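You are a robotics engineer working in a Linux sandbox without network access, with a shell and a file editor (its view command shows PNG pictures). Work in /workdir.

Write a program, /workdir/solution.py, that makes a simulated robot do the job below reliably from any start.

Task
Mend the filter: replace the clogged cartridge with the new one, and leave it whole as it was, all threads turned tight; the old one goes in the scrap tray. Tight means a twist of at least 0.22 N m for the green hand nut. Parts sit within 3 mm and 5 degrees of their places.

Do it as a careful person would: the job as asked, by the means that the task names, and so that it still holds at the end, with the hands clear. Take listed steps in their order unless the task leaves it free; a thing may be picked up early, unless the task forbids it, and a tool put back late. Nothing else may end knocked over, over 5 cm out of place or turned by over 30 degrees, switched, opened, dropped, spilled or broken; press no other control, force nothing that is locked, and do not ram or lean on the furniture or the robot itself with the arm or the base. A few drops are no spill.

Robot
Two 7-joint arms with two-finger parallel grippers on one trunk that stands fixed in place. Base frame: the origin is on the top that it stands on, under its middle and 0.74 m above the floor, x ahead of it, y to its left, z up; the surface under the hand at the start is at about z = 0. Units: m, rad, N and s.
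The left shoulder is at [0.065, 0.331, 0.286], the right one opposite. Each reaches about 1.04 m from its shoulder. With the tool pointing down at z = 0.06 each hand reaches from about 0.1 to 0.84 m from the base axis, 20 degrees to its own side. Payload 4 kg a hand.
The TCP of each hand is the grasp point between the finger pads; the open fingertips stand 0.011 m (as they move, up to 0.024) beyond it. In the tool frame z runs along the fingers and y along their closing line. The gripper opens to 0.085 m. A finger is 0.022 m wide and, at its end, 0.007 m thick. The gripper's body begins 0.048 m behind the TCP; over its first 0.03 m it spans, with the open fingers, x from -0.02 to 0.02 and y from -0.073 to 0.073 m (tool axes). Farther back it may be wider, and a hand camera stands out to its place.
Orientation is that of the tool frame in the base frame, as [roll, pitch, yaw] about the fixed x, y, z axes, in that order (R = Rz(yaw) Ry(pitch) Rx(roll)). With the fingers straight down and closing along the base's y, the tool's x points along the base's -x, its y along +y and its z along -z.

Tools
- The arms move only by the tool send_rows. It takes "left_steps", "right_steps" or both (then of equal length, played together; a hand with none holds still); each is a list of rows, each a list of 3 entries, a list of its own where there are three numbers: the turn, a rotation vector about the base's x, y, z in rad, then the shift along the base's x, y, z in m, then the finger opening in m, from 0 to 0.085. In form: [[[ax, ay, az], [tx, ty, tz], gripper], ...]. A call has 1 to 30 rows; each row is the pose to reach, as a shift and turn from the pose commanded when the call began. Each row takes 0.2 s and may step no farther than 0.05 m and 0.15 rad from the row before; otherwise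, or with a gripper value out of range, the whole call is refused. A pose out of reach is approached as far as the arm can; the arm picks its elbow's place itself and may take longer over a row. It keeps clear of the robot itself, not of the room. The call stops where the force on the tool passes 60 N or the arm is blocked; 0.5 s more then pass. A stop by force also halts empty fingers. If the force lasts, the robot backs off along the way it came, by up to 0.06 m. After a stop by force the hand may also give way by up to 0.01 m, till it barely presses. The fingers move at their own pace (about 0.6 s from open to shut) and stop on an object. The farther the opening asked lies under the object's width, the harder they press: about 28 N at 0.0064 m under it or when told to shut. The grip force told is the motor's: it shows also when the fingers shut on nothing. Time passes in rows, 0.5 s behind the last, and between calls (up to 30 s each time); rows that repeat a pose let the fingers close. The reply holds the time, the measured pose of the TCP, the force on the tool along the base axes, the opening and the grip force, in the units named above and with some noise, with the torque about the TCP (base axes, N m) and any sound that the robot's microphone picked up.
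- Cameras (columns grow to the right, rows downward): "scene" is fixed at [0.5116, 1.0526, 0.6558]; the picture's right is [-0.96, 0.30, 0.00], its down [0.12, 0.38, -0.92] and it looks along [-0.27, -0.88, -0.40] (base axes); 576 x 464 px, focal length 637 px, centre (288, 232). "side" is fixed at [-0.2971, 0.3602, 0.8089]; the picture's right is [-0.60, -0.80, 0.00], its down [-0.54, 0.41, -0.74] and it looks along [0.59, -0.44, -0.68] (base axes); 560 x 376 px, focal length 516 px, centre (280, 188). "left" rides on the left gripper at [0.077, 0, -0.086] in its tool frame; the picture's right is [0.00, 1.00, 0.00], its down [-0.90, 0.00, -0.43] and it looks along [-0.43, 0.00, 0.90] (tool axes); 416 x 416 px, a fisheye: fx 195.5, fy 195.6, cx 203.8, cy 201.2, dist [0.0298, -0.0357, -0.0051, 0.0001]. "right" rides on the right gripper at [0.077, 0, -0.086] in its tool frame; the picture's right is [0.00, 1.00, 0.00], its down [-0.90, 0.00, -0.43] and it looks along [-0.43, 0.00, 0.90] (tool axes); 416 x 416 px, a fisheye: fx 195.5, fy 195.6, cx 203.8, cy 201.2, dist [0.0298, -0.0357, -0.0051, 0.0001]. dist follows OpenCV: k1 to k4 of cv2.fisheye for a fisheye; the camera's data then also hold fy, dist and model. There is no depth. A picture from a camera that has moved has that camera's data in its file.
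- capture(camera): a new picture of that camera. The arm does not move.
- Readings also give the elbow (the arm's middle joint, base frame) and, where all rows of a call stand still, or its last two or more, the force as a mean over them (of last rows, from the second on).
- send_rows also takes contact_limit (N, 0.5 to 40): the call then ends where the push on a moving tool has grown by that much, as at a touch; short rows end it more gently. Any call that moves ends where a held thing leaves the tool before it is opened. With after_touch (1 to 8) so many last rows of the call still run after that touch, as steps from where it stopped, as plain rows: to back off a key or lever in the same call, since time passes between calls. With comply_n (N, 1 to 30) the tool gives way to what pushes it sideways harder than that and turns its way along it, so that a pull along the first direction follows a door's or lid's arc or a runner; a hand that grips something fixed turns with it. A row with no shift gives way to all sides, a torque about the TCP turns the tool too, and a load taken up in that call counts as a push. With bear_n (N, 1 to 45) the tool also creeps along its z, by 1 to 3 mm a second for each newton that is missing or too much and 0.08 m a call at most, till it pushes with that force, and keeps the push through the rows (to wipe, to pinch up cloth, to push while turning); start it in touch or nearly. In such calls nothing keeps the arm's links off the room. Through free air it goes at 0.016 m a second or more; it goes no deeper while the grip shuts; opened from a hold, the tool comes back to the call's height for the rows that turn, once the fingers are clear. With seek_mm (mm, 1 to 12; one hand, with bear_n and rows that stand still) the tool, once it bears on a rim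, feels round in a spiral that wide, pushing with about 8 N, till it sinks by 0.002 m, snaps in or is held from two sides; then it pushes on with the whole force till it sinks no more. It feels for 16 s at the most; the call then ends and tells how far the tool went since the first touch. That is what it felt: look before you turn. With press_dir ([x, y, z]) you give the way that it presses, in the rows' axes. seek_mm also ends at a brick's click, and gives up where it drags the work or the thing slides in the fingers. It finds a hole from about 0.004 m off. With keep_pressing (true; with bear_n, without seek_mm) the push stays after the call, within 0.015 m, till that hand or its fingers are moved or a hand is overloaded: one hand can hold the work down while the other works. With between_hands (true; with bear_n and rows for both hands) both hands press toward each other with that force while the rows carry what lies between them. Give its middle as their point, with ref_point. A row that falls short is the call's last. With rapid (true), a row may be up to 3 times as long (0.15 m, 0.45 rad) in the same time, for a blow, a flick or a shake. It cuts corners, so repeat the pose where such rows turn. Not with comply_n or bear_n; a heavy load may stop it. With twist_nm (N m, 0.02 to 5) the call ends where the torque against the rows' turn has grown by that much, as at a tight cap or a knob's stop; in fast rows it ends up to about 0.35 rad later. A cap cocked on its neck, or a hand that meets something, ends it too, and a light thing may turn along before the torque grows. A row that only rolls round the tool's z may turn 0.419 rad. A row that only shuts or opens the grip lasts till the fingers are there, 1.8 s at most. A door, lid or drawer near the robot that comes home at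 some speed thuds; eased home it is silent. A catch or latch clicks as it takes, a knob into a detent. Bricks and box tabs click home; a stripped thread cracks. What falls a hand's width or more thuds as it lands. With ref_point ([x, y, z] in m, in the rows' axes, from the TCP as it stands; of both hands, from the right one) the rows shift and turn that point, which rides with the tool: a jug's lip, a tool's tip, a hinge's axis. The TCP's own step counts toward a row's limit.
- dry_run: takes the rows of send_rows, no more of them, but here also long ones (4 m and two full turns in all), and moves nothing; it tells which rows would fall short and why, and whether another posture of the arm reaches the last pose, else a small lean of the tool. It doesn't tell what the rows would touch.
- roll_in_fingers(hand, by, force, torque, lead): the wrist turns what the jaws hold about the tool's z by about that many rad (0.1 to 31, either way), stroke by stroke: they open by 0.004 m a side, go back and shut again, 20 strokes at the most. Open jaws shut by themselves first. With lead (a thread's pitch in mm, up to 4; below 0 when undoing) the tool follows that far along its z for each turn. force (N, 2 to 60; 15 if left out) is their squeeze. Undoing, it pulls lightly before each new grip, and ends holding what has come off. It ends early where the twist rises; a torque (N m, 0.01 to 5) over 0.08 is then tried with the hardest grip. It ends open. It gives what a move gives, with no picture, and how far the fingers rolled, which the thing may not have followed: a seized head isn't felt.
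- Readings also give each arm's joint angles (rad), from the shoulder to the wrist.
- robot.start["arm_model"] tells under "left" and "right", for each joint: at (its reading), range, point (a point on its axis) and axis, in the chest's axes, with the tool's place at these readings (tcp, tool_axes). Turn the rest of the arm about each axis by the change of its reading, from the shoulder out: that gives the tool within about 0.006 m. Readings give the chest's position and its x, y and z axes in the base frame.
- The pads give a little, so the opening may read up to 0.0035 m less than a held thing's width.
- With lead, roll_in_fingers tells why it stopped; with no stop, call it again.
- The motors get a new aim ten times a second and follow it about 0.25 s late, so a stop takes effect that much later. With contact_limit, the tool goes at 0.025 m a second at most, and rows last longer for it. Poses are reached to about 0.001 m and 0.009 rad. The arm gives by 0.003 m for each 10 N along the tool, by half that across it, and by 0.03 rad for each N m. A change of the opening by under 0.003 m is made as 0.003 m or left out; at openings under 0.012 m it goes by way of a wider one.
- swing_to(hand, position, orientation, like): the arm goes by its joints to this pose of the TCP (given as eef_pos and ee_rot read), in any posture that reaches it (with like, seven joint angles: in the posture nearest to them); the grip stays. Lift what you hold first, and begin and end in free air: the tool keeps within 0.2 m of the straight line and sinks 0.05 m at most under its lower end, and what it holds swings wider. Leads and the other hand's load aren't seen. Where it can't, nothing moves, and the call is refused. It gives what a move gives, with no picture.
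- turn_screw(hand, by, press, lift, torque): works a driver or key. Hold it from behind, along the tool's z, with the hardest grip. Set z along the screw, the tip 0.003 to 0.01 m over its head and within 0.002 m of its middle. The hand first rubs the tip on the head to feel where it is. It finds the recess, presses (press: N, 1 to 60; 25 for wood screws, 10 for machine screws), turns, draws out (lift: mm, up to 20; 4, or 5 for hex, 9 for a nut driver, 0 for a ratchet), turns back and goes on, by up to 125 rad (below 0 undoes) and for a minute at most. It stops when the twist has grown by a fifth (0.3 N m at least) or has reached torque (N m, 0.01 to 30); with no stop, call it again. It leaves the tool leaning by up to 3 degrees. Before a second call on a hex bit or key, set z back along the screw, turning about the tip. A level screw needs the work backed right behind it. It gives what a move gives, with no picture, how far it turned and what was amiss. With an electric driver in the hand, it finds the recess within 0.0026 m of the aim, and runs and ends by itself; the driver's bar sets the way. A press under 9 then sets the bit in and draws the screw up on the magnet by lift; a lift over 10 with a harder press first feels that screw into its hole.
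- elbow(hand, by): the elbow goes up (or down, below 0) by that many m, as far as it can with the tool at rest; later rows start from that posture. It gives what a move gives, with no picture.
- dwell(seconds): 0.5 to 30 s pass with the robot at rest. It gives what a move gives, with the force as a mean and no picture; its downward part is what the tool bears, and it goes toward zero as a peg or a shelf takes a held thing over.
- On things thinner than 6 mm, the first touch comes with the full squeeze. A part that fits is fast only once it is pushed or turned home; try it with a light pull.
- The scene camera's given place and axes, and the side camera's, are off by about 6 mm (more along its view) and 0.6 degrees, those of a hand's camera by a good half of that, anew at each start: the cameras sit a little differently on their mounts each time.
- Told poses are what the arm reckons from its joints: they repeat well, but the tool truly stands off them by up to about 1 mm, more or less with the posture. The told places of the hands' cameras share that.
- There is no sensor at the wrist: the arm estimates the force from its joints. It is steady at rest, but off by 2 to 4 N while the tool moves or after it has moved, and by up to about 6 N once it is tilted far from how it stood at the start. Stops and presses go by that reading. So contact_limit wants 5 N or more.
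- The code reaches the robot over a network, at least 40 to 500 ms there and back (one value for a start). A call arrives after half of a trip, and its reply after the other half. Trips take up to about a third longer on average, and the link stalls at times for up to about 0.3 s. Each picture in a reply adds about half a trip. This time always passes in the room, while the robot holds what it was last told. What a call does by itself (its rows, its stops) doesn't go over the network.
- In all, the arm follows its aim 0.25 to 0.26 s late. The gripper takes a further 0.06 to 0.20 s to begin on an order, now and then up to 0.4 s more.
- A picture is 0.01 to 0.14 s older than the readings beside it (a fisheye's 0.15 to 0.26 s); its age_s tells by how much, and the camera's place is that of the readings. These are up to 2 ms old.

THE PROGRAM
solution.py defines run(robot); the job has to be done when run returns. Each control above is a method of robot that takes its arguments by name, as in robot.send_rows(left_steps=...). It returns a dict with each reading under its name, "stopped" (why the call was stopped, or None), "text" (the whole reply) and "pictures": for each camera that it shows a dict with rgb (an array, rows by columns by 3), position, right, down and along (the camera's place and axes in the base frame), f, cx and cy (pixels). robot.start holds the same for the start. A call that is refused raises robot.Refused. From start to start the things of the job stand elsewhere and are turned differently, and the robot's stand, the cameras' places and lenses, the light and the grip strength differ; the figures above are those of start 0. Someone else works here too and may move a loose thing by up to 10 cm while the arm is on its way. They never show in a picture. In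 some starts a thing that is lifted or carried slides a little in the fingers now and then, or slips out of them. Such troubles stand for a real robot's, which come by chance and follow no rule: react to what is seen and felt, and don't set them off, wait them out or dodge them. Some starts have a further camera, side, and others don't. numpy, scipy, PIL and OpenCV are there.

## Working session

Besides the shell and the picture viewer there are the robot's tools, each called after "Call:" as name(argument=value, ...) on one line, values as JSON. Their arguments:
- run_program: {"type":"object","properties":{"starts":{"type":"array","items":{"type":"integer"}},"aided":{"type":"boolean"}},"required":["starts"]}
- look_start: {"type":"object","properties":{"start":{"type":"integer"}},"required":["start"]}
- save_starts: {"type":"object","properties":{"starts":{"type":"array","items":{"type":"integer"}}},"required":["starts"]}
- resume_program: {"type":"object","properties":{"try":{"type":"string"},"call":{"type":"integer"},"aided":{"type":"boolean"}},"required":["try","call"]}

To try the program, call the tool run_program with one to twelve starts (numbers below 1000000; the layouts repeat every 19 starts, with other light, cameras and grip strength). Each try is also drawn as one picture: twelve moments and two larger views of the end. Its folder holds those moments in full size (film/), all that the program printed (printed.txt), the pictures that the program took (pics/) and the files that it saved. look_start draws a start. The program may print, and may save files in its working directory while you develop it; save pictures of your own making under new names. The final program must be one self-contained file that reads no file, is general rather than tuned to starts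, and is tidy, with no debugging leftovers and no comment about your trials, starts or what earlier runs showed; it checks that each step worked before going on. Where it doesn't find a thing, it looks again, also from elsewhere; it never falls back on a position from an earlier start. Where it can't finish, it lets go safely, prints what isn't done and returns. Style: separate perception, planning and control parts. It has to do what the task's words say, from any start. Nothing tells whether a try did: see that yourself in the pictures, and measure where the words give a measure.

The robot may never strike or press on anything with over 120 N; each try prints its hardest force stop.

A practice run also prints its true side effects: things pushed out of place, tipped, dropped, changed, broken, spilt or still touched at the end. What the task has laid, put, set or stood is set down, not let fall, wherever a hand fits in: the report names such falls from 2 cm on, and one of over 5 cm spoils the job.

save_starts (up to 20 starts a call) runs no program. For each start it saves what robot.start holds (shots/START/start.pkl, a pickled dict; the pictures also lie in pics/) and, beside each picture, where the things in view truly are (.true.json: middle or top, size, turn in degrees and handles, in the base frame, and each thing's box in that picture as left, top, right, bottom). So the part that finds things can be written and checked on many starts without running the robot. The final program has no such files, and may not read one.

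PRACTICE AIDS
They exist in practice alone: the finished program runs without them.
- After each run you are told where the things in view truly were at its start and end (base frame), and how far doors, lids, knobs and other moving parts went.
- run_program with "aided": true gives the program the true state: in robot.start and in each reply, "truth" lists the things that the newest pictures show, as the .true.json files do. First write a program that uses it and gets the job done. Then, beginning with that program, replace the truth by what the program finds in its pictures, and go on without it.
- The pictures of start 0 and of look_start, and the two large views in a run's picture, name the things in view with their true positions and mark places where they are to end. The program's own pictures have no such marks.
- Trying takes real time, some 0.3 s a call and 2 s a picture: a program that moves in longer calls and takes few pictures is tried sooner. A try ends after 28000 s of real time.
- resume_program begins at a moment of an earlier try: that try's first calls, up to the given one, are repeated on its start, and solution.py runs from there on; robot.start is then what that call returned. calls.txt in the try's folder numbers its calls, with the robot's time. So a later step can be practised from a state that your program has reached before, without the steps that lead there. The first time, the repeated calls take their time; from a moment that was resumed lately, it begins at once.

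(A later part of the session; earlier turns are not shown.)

View /workdir/v/m0.png

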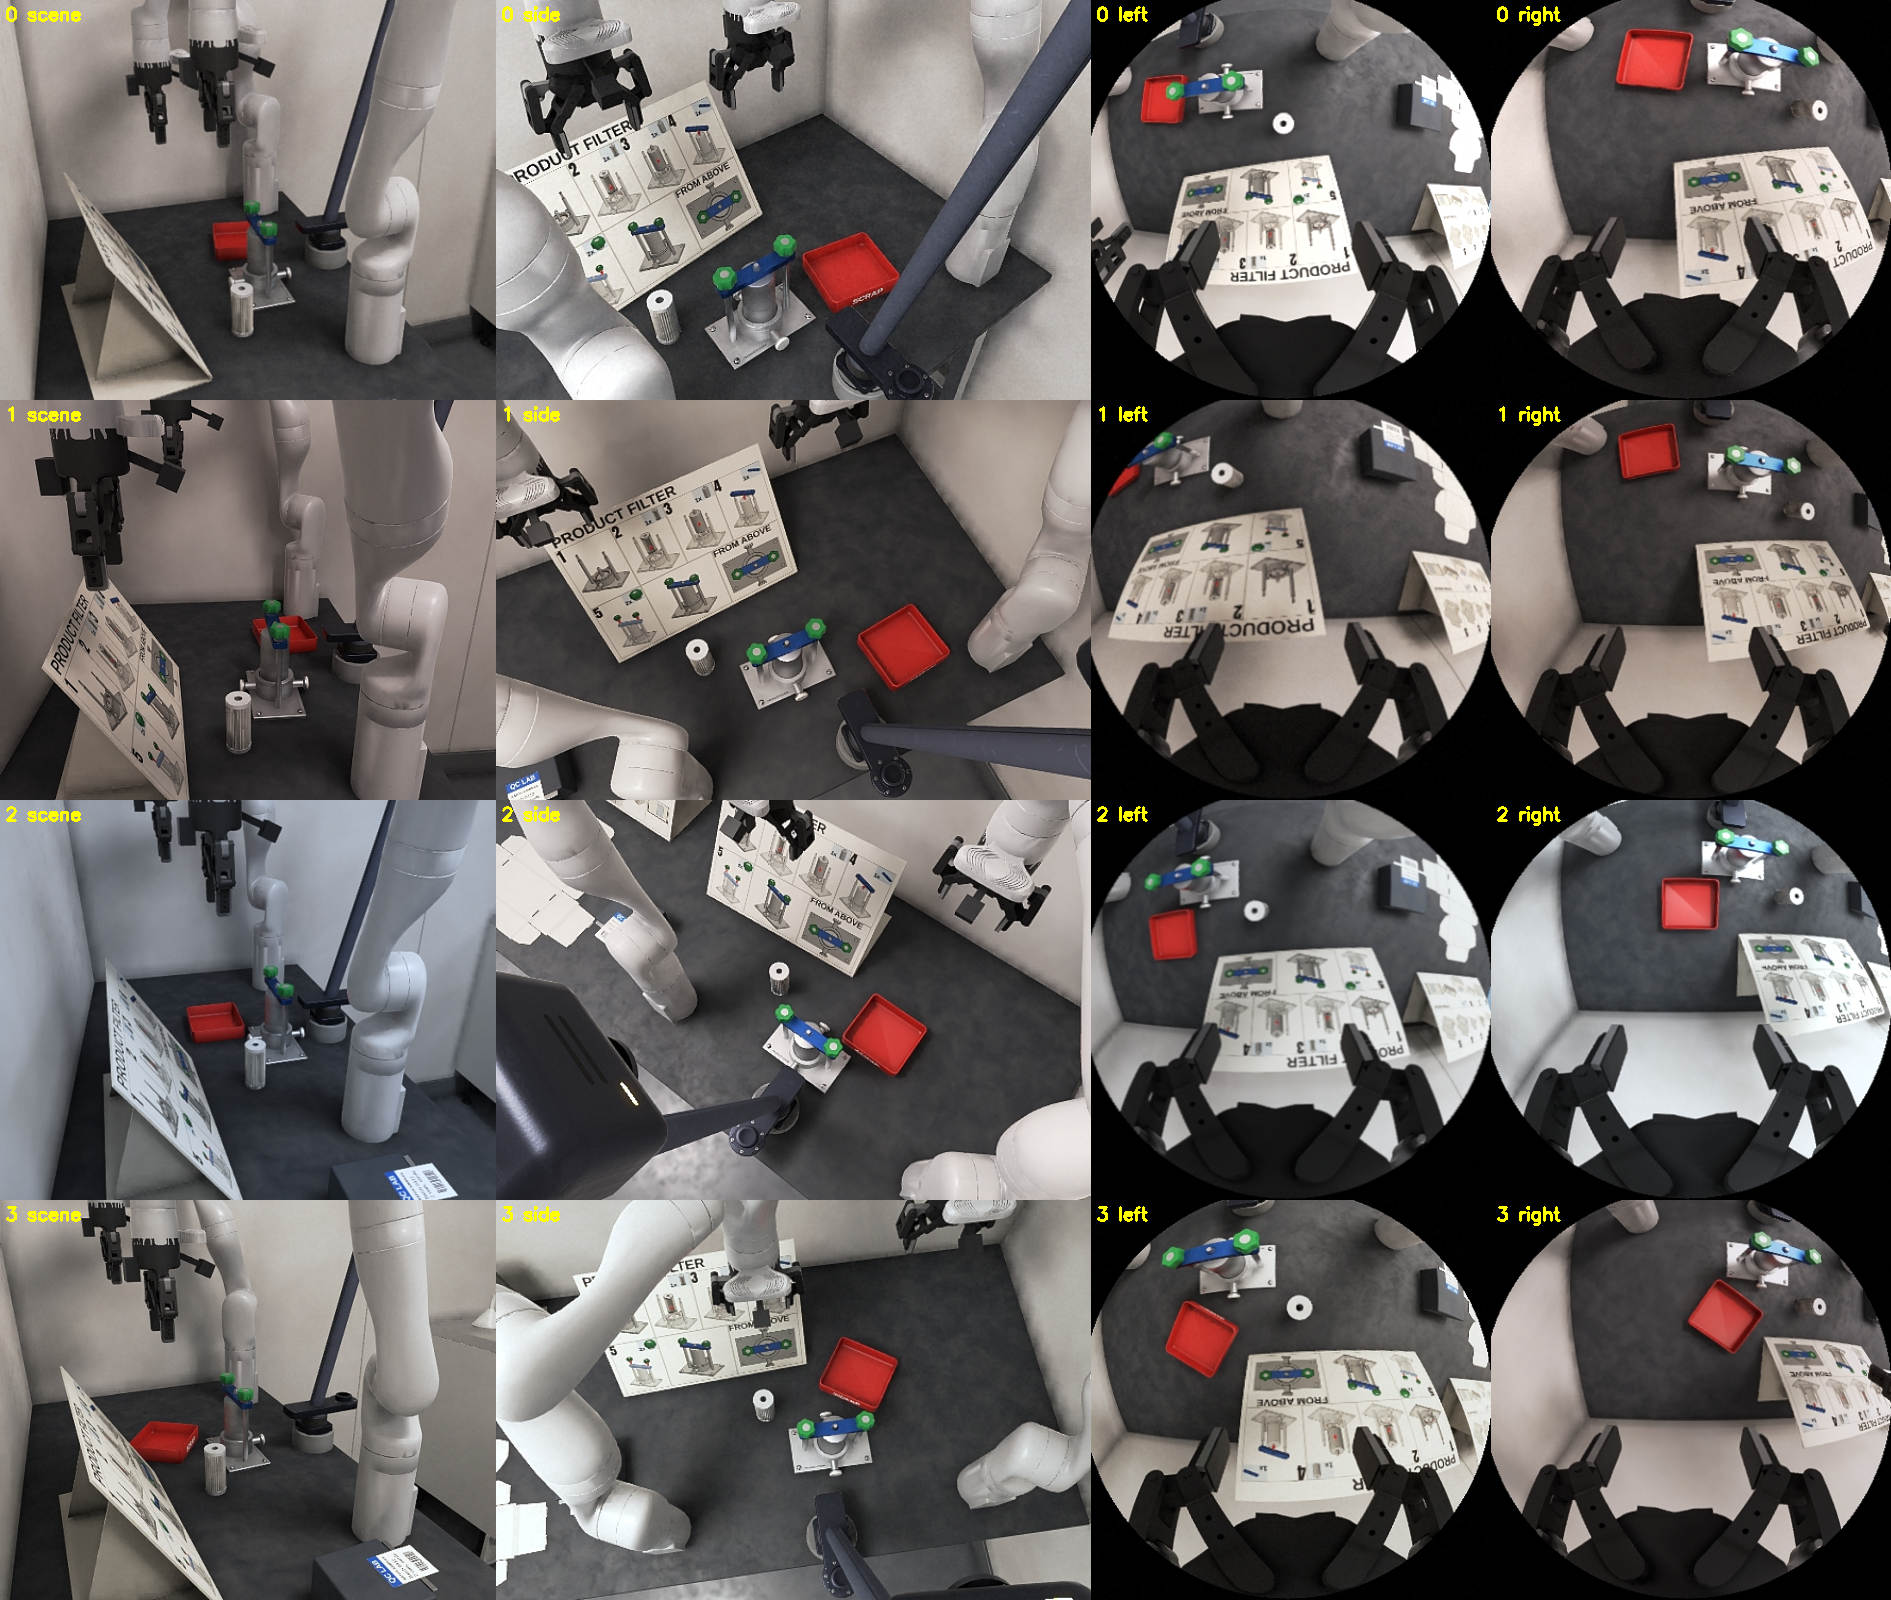

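View /workdir/v/m2.png

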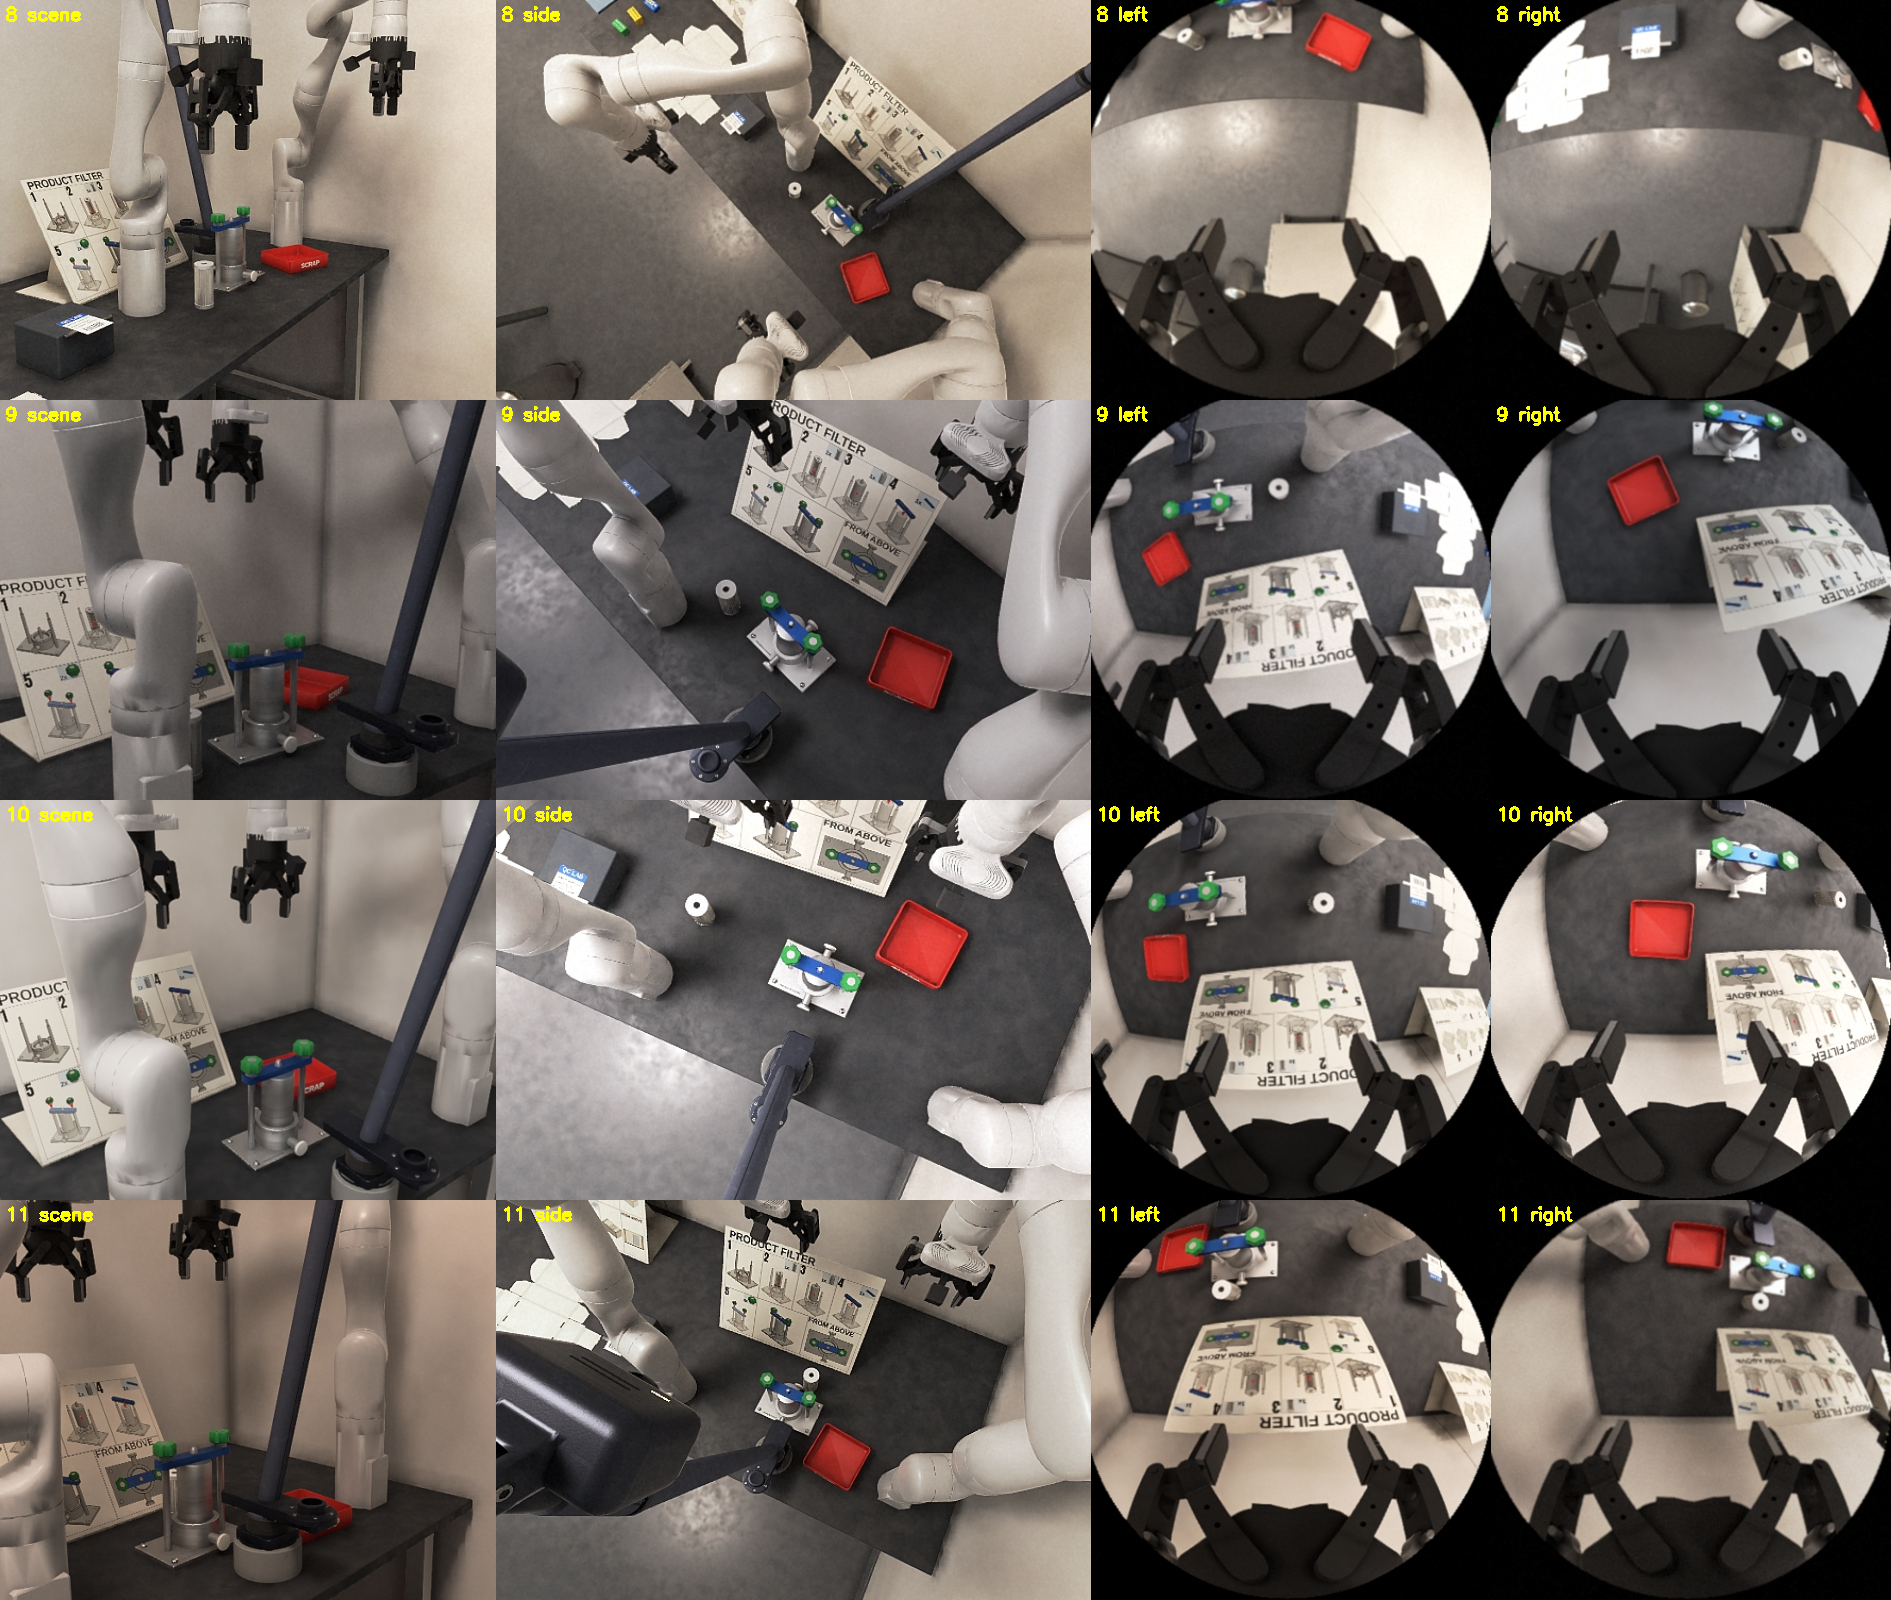

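View /workdir/v/m1.png

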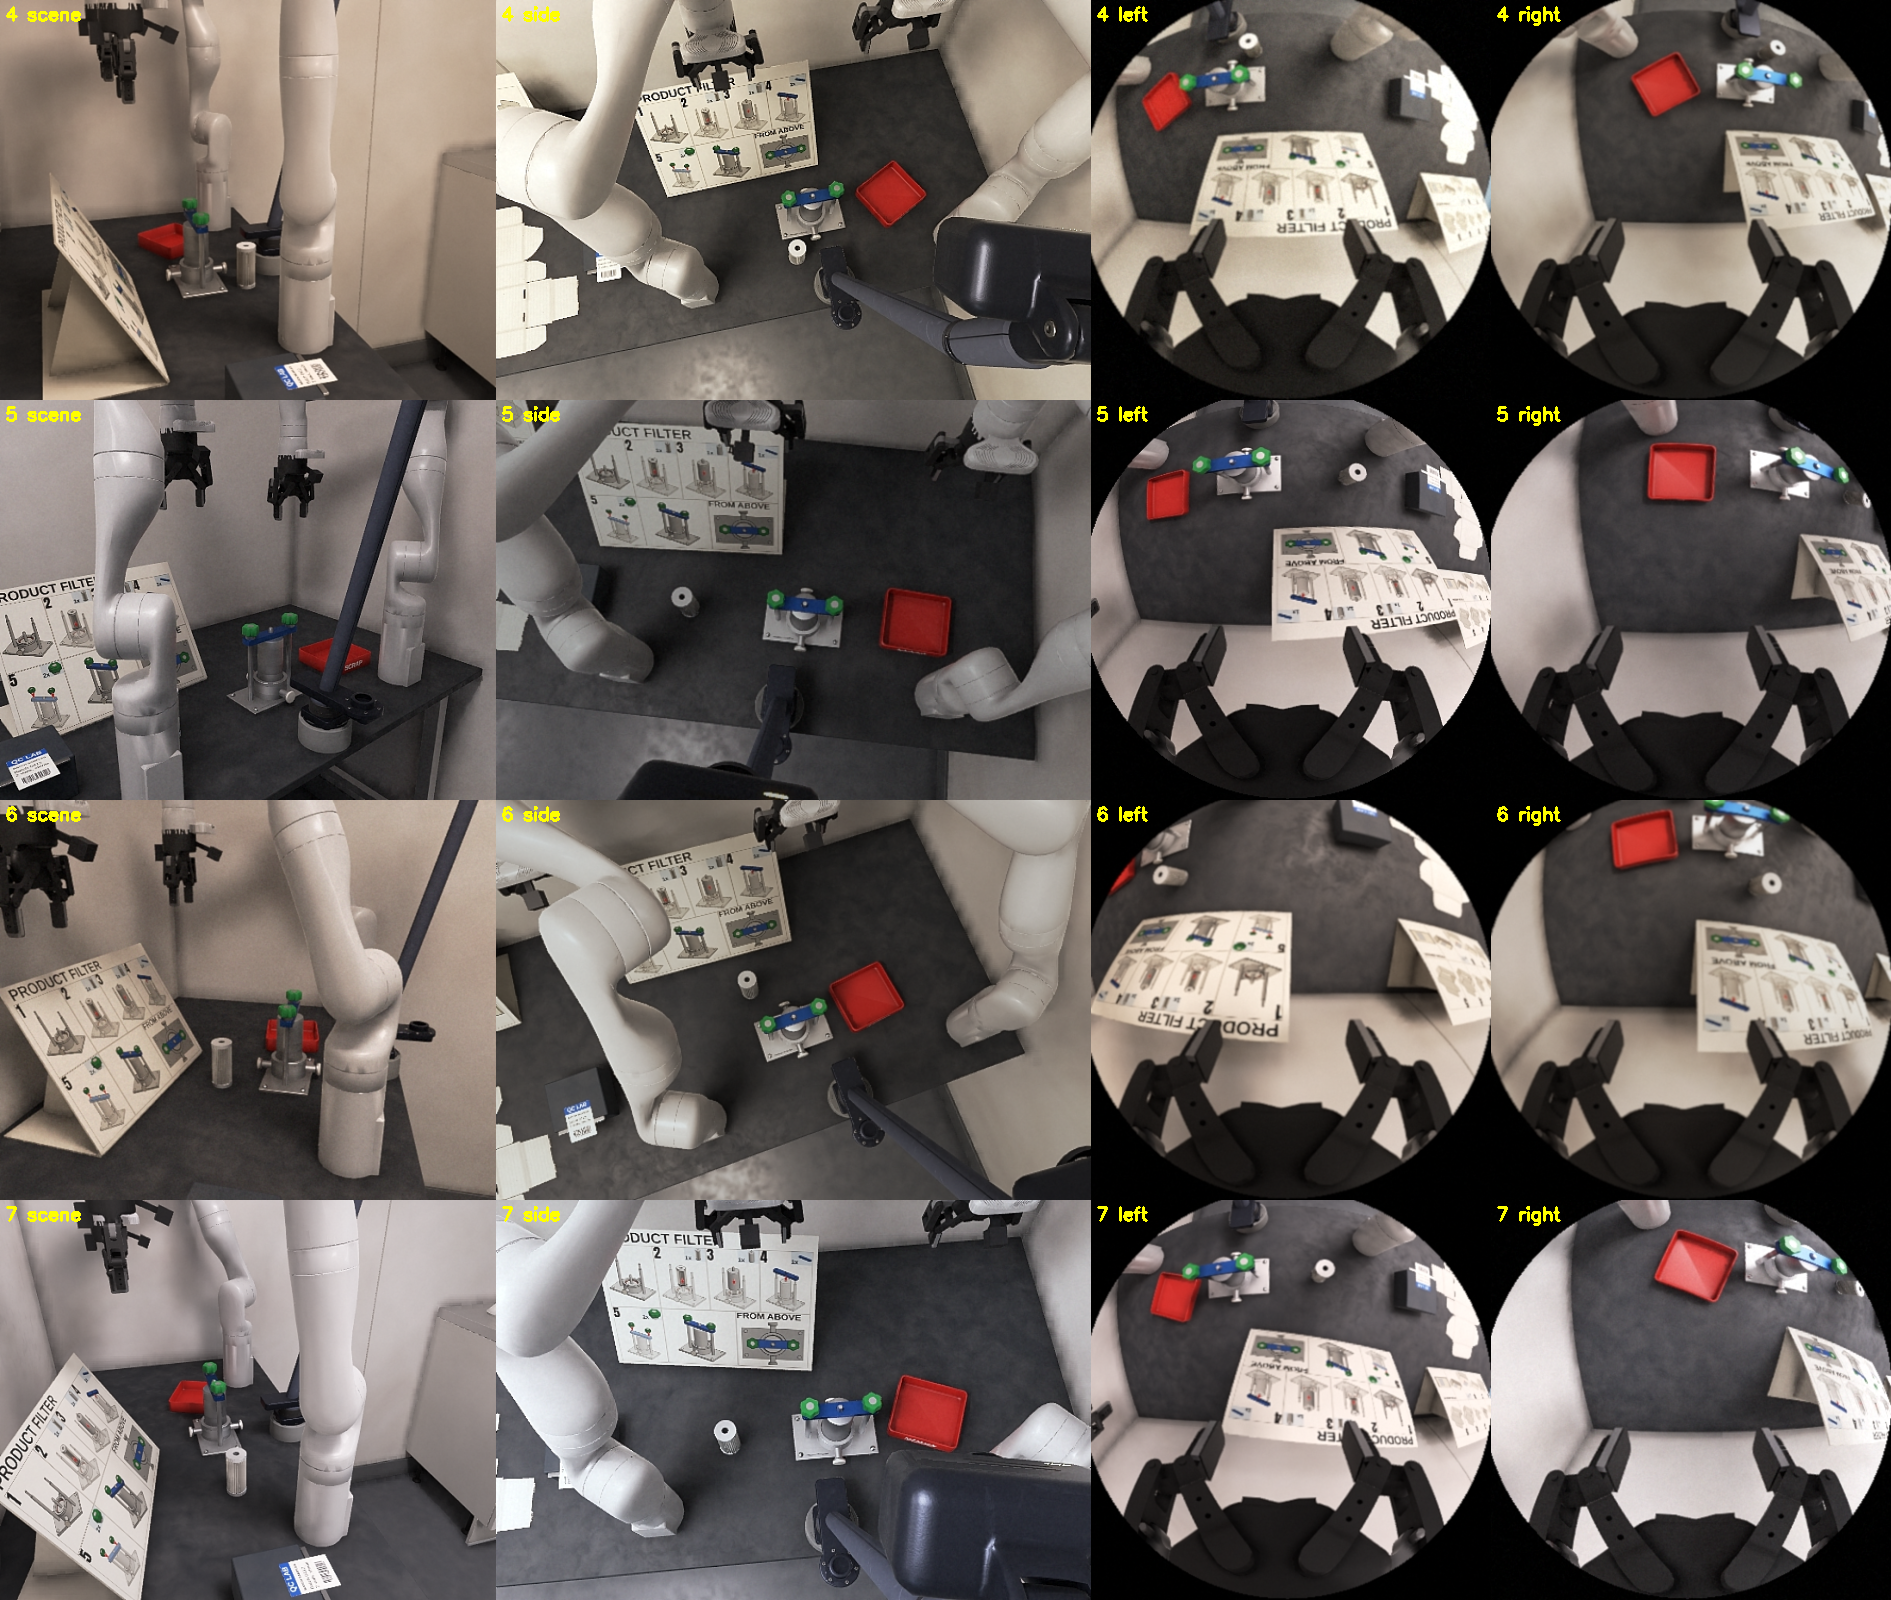

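View /workdir/v/m3.png

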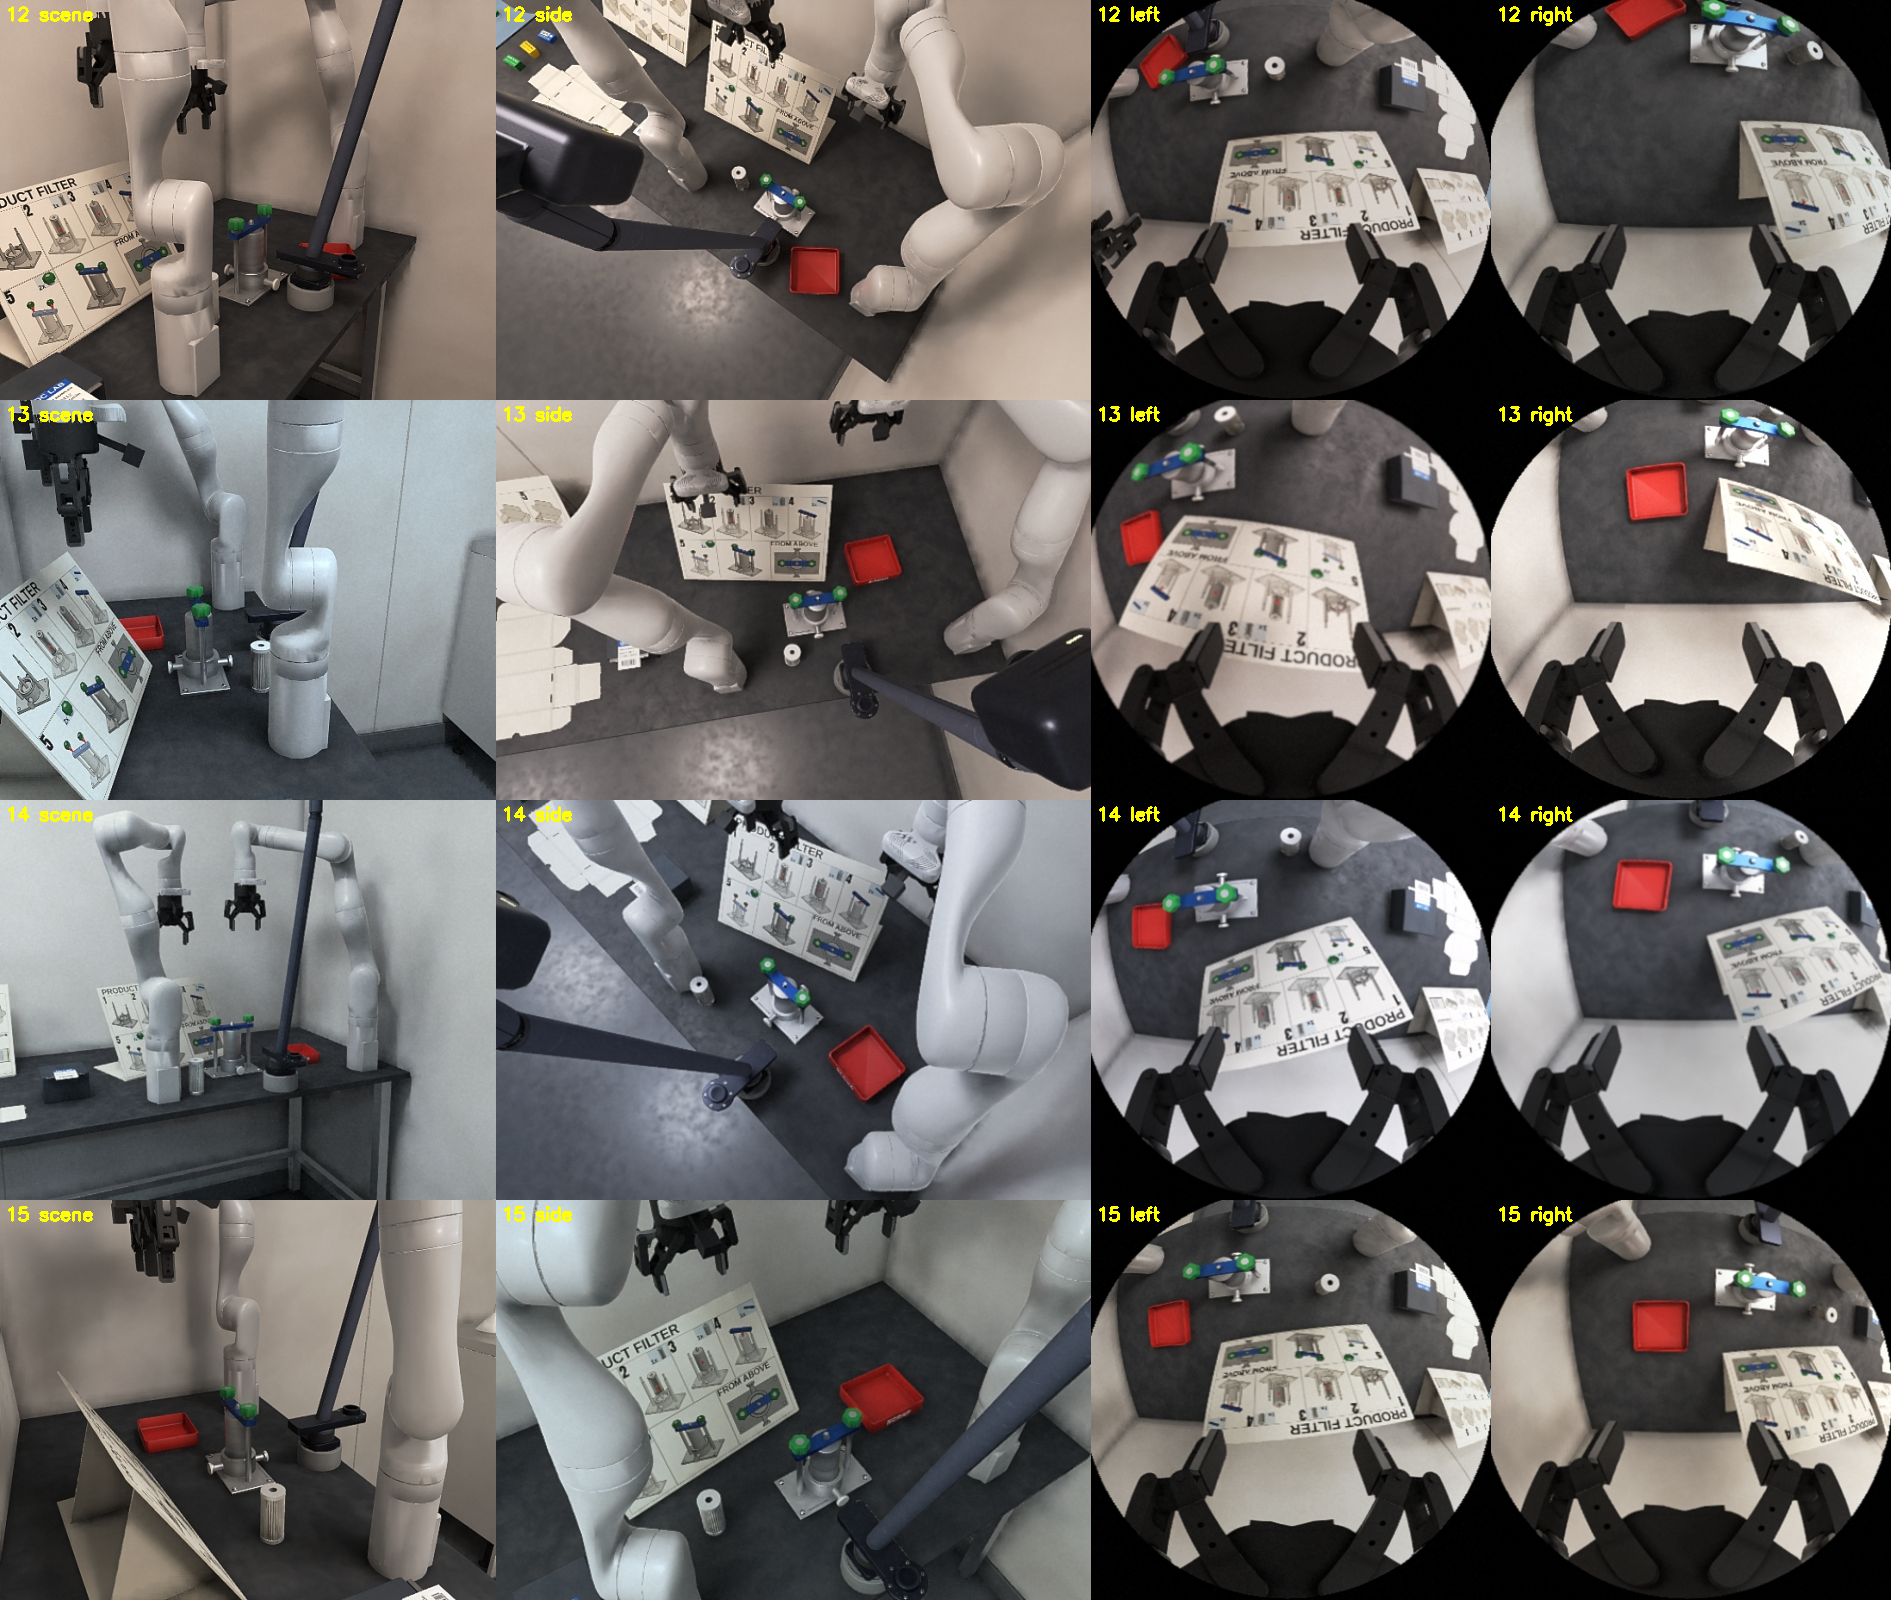

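View /workdir/v/m4.png

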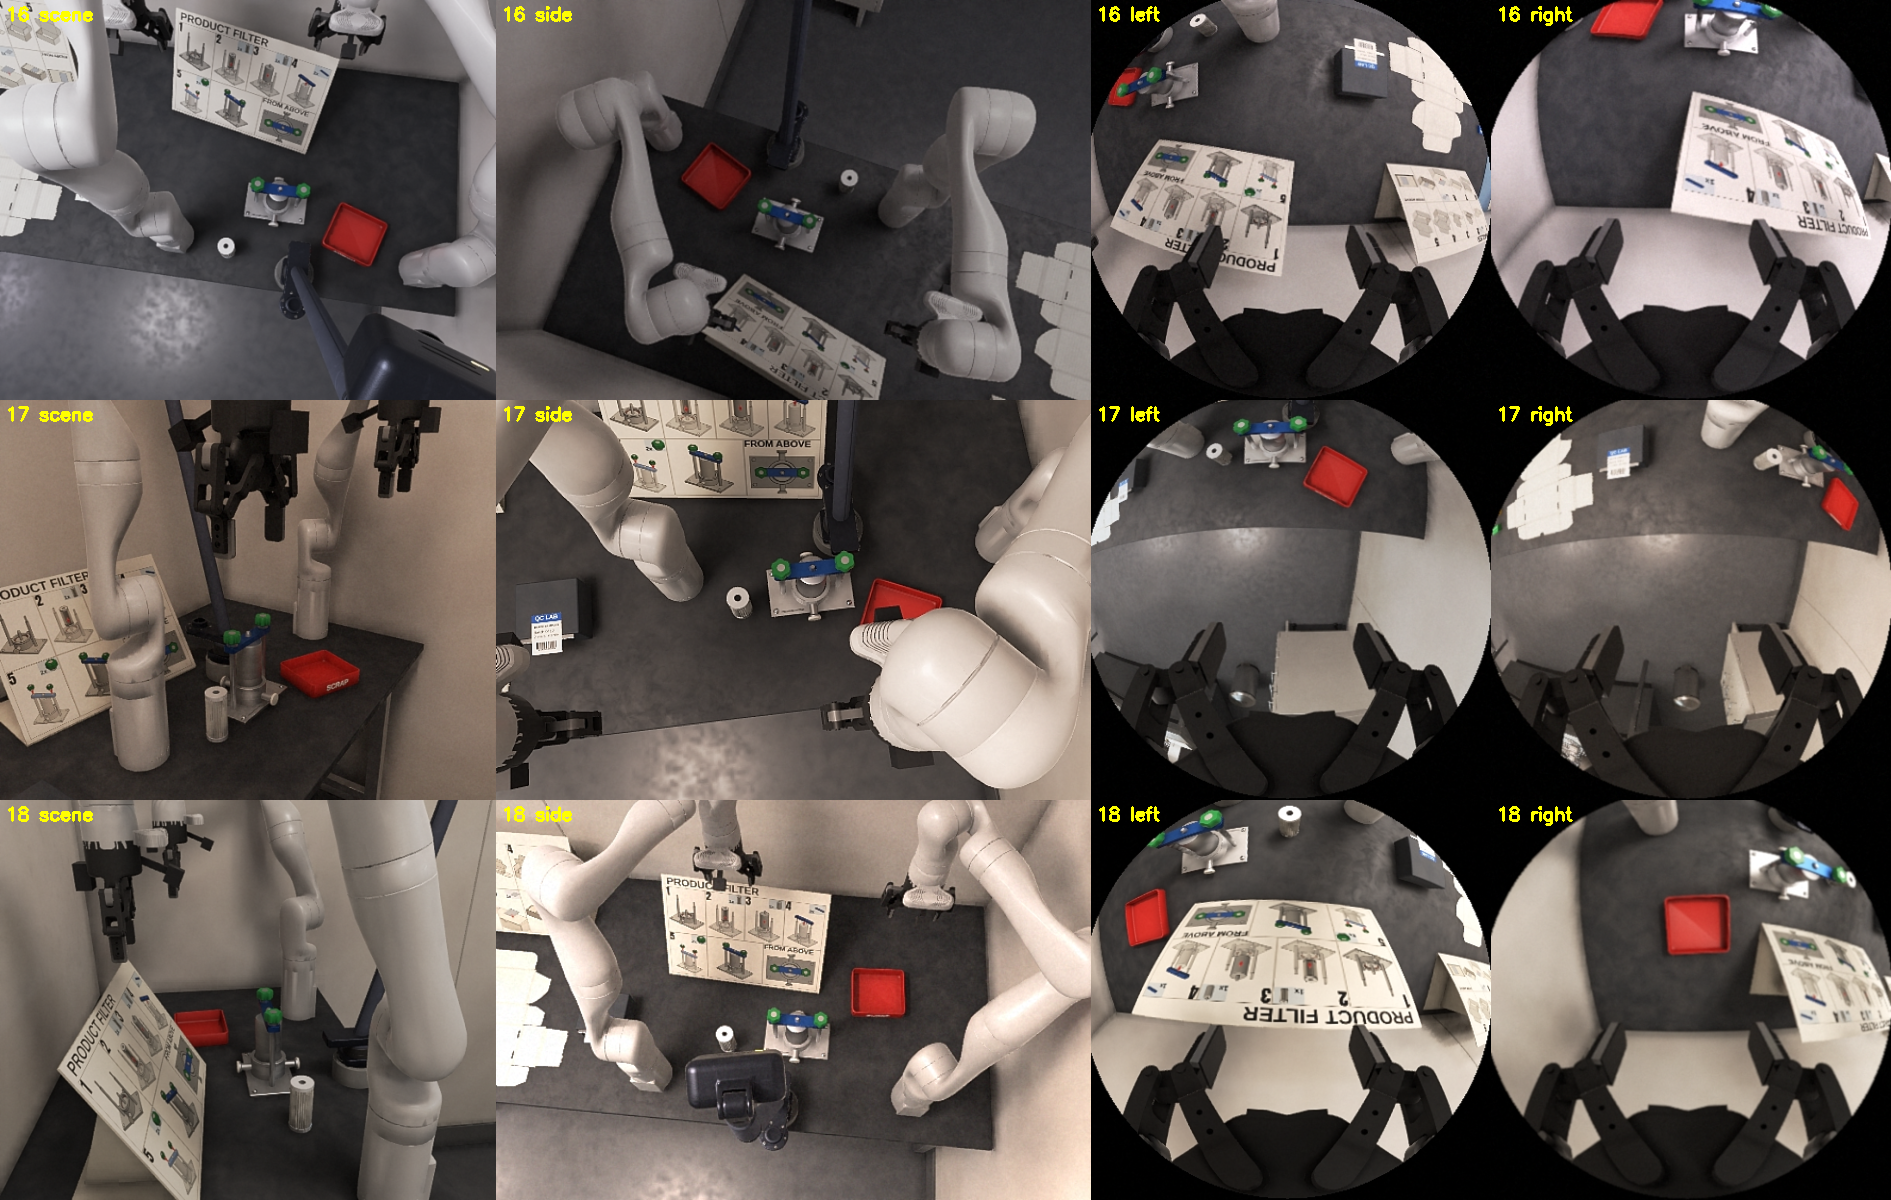

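```bash
cd /workdir && python3 -c "
import cv2,numpy as np
def crop(f,x0,y0,x1,y1,k):
    im=cv2.imread(f)[y0:y1,x0:x1]; return cv2.resize(im,None,fx=k,fy=k,interpolation=cv2.INTER_CUBIC)
a=crop('shots/1/pics/000_side.png',30,30,300,260,4)
b=crop('shots/9/pics/000_scene.png',225,255,400,440,5)
H=max(a.shape[0],b.shape[0])
cv2.imwrite('v/z.png',np.hstack([np.pad(x,((0,H-x.shape[0]),(0,0),(0,0))) for x in (a,b)]))
"; cat start0/pics/000_left.json; ls shots/0/pics; cat shots/0/pics/000_left.true.json
```

```text
{"position": [0.2332, 0.2143, 0.4898], "right": [-0.0027, 1.0, -0.0002], "down": [0.9035, 0.0025, 0.4285], "along": [0.4285, 0.001, -0.9035], "f": 195.5, "cx": 203.8, "cy": 201.2, "fy": 195.6, "dist": [0.0298, -0.0357, -0.0051, 0.0001], "model": "fisheye", "age_s": 0.187}000_left.json
000_left.png
000_left.true.json
000_right.json
000_right.png
000_right.true.json
000_scene.json
000_scene.png
000_scene.true.json
000_side.json
000_side.png
000_side.true.json
{"time_s": 0.0, "things": [{"name": "new cartridge", "centre": [0.27, 0.208, 0.048], "size": [0.042, 0.04, 0.096], "yaw": 124.0, "tilt": 0, "foot_top_z": [0.0, 0.096], "box": [190, 117, 211, 139]}, {"name": "filter bell", "centre": [0.189, 0.07, 0.101], "size": [0.056, 0.055, 0.121], "yaw": -90.0, "tilt": 0, "foot_top_z": [0.04, 0.161], "box": [106, 71, 154, 110]}, {"name": "clamp yoke", "centre": [0.189, 0.07, 0.146], "size": [0.14, 0.026, 0.012], "yaw": -90.0, "tilt": 0, "foot_top_z": [0.14, 0.152], "box": [92, 77, 161, 103]}, {"name": "green hand nut", "centre": [0.189, 0.126, 0.165], "size": [0.035, 0.031, 0.026], "yaw": -90.0, "tilt": 0, "foot_top_z": [0.152, 0.178], "box": [134, 72, 160, 97]}, {"name": "green hand nut", "centre": [0.189, 0.014, 0.165], "size": [0.035, 0.031, 0.026], "yaw": -90.0, "tilt": 0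, "foot_top_z": [0.152, 0.178], "box": [74, 81, 100, 108]}, {"name": "scrap tray", "top": [0.178, -0.125, 0.004], "size": [0.132, 0.122], "yaw": 79.0}, {"name": "filter leaflet", "centre": [0.483, 0.132, 0.133], "size": [0.42, 0.193, 0.265], "yaw": -82.0, "tilt": 0, "foot_top_z": [0.0, 0.265], "box": [73, 163, 281, 297]}, {"name": "scrap tray", "centre": [0.178, -0.125, 0.018], "size": [0.14, 0.13, 0.035], "yaw": -101.0, "tilt": 0, "foot_top_z": [0.0, 0.035], "box": [42, 65, 109, 138]}]}
```

View /workdir/v/z.png

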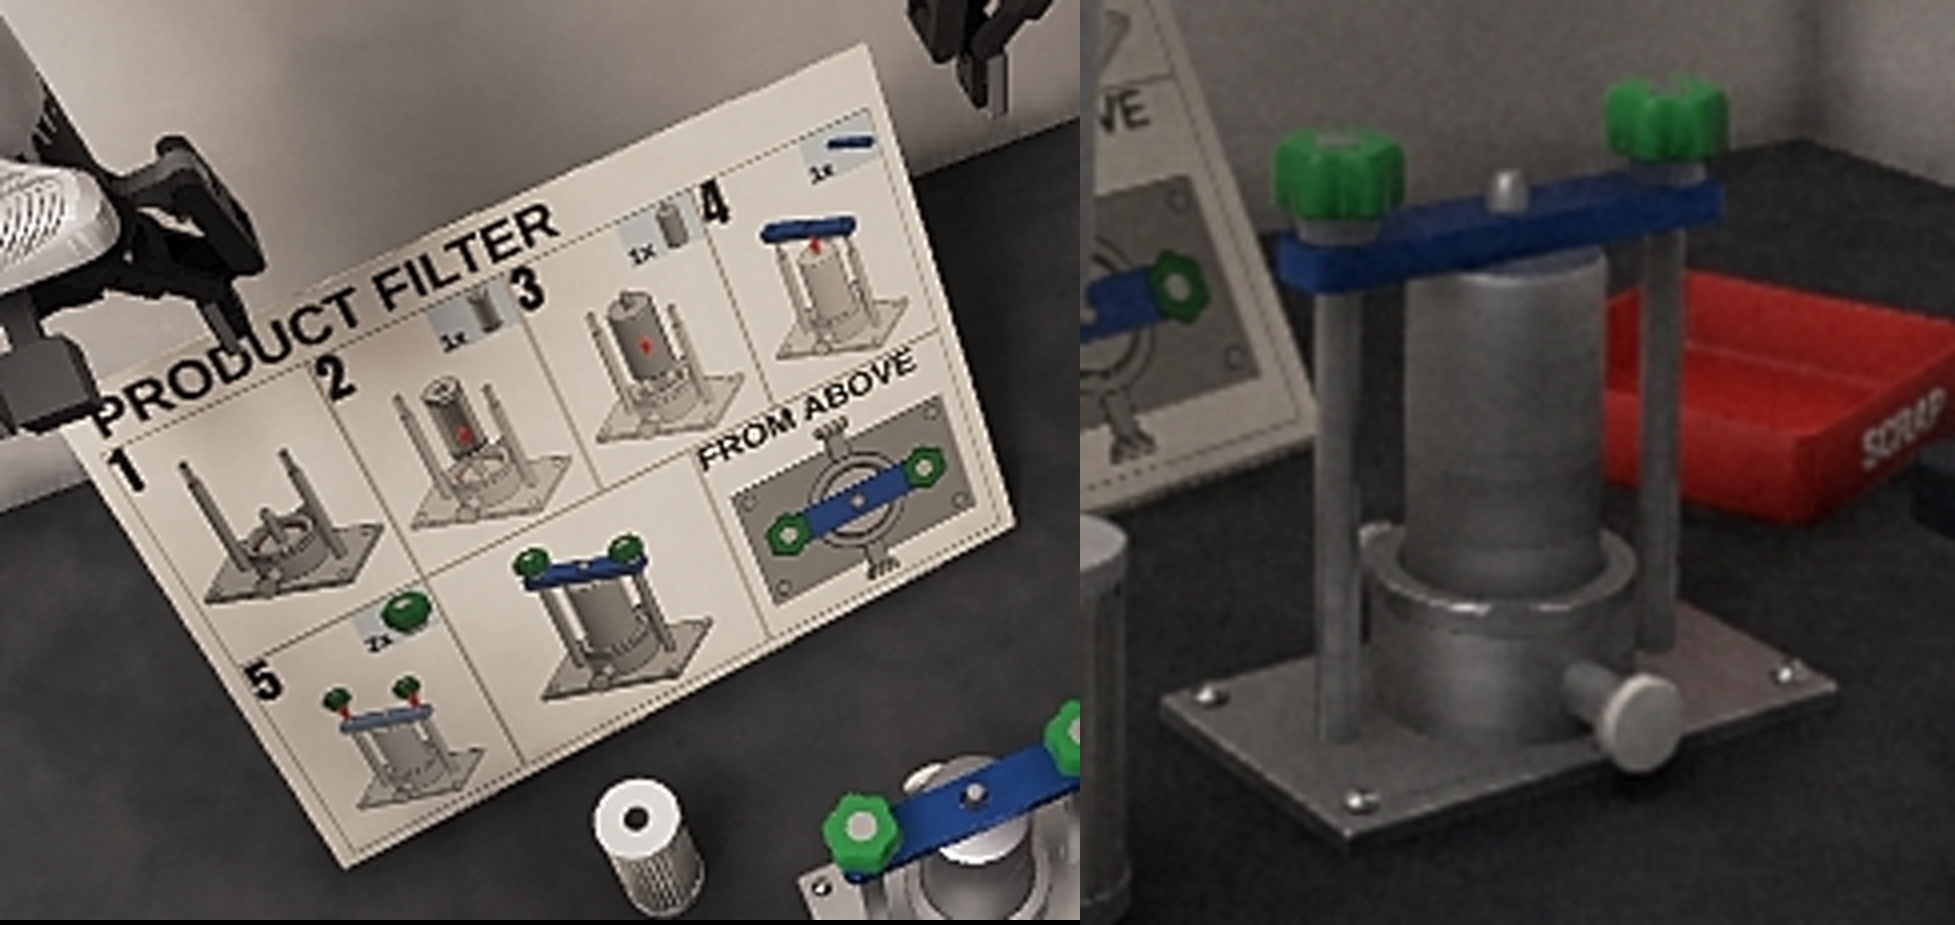

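```bash
cd /workdir && cat > lib0.py <<'E'
import numpy as np, time, math
from scipy.spatial.transform import Rotation as Rot
def Rdown(yaw):
    # yaw=0: camera towards -x
    return Rot.from_euler('z',yaw).as_matrix()@np.diag([-1.,1,-1])
class H:
    def __init__(s,robot,side):
        s.r=robot; s.side=side; s.upd(robot.start); s.p=s.mp.copy(); s.R=s.mR.copy(); s.g=min(0.085,s.gap)
    def upd(s,r):
        s.last=r
        k=s.side
        if k+'_eef_pos' in r:
            s.mp=np.array(r[k+'_eef_pos']); s.mR=Rot.from_euler('xyz',r[k+'_ee_rot']).as_matrix(); s.gap=r[k+'_finger_gap']
            s.f=np.array(r[k+'_ft_force']); s.t=np.array(r[k+'_torque']); s.q=r[k+'_joint angles']
    def rows(s,p,R,g,step=0.04,astep=0.14,n=None):
        d=np.array(p)-s.p; rv=Rot.from_matrix(R@s.R.T).as_rotvec()
        n=n or max(1,math.ceil(np.linalg.norm(d)/step),math.ceil(np.linalg.norm(rv)/astep))
        return [[(rv*i/n).tolist(),(d*i/n).tolist(),g] for i in range(1,n+1)]
    def go(s,p=None,R=None,g=None,step=0.04,hold=0,say=True,**kw):
        p=s.p if p is None else np.array(p,float); R=s.R if R is None else R; g=s.g if g is None else g
        rows=s.rows(p,R,g,step); rows+= [rows[-1]]*hold
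        r=s.r.send_rows(**{s.side+'_steps':rows},**kw); s.upd(r); s.g=g
        if r['stopped'] or 'bear_n' in kw or 'comply_n' in kw: s.p=s.mp.copy(); s.R=s.mR.copy()
        else: s.p=p.copy(); s.R=R.copy()
        if say: s.say('go')
        return r
    def sync(s,r):
        s.upd(r); s.p=s.mp.copy(); s.R=s.mR.copy()
    def say(s,tag=''):
        print(tag,s.side,'t',s.last.get('clock'),'p',s.mp.round(4),'yaw',round(math.degrees(math.atan2(-s.mR[1,0],-s.mR[0,0])),1),'gap',s.gap,'gf',s.last.get(s.side+'_gripper_force'),'F',s.f,'T',s.t,'q',s.q,'stop',s.last.get('stopped'))
    def dry(s,p,R):
        rows=s.rows(p,R,s.g,1,1)
        return s.r.dry_run(**{s.side+'_steps':rows})
E
cat > exp1.py <<'E'
def run(robot):
    print([a for a in dir(robot) if not a.startswith('_')])
    L=H(robot,'left'); R=H(robot,'right')
    print(robot.start.get('truth'))
    c=np.array([0.189,0.07,0.0])
    for h in (L,R):
        for yaw in (0,45,90,135,179,-45,-90,-135):
            r=h.dry(c+[0,0,0.2],Rdown(math.radians(yaw)))
            print(h.side,yaw,r['text'])
    t=time.time()
    r=R.go([0.35,-0.25,0.35]); print(r.keys(), list(r['pictures']),time.time()-t); print(r['text'])
    r=L.go(c+[0,0,0.30]); 
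    r=robot.capture(camera='left'); print(r.keys(),r['text'])
    r=L.go(c+[0,0,0.22]); 
    r=robot.capture(camera='left')
    r=L.go(c+[0,0.056,0.205]); 
    r=robot.capture(camera='left')
    r=robot.capture(camera='scene')
    r=robot.capture(camera='side')
    r=L.go(c+[0,0.056,0.215],Rdown(math.radians(90))); 
    r=robot.capture(camera='left')
    r=robot.capture(camera='scene')
    r=robot.capture(camera='side')
    r=L.go(c+[0,0.056,0.215],Rdown(math.radians(179))); 
    r=robot.capture(camera='left')
    r=robot.capture(camera='scene')
    r=robot.capture(camera='side')
E
cat lib0.py exp1.py > solution.py
```

```text
(no output)
```

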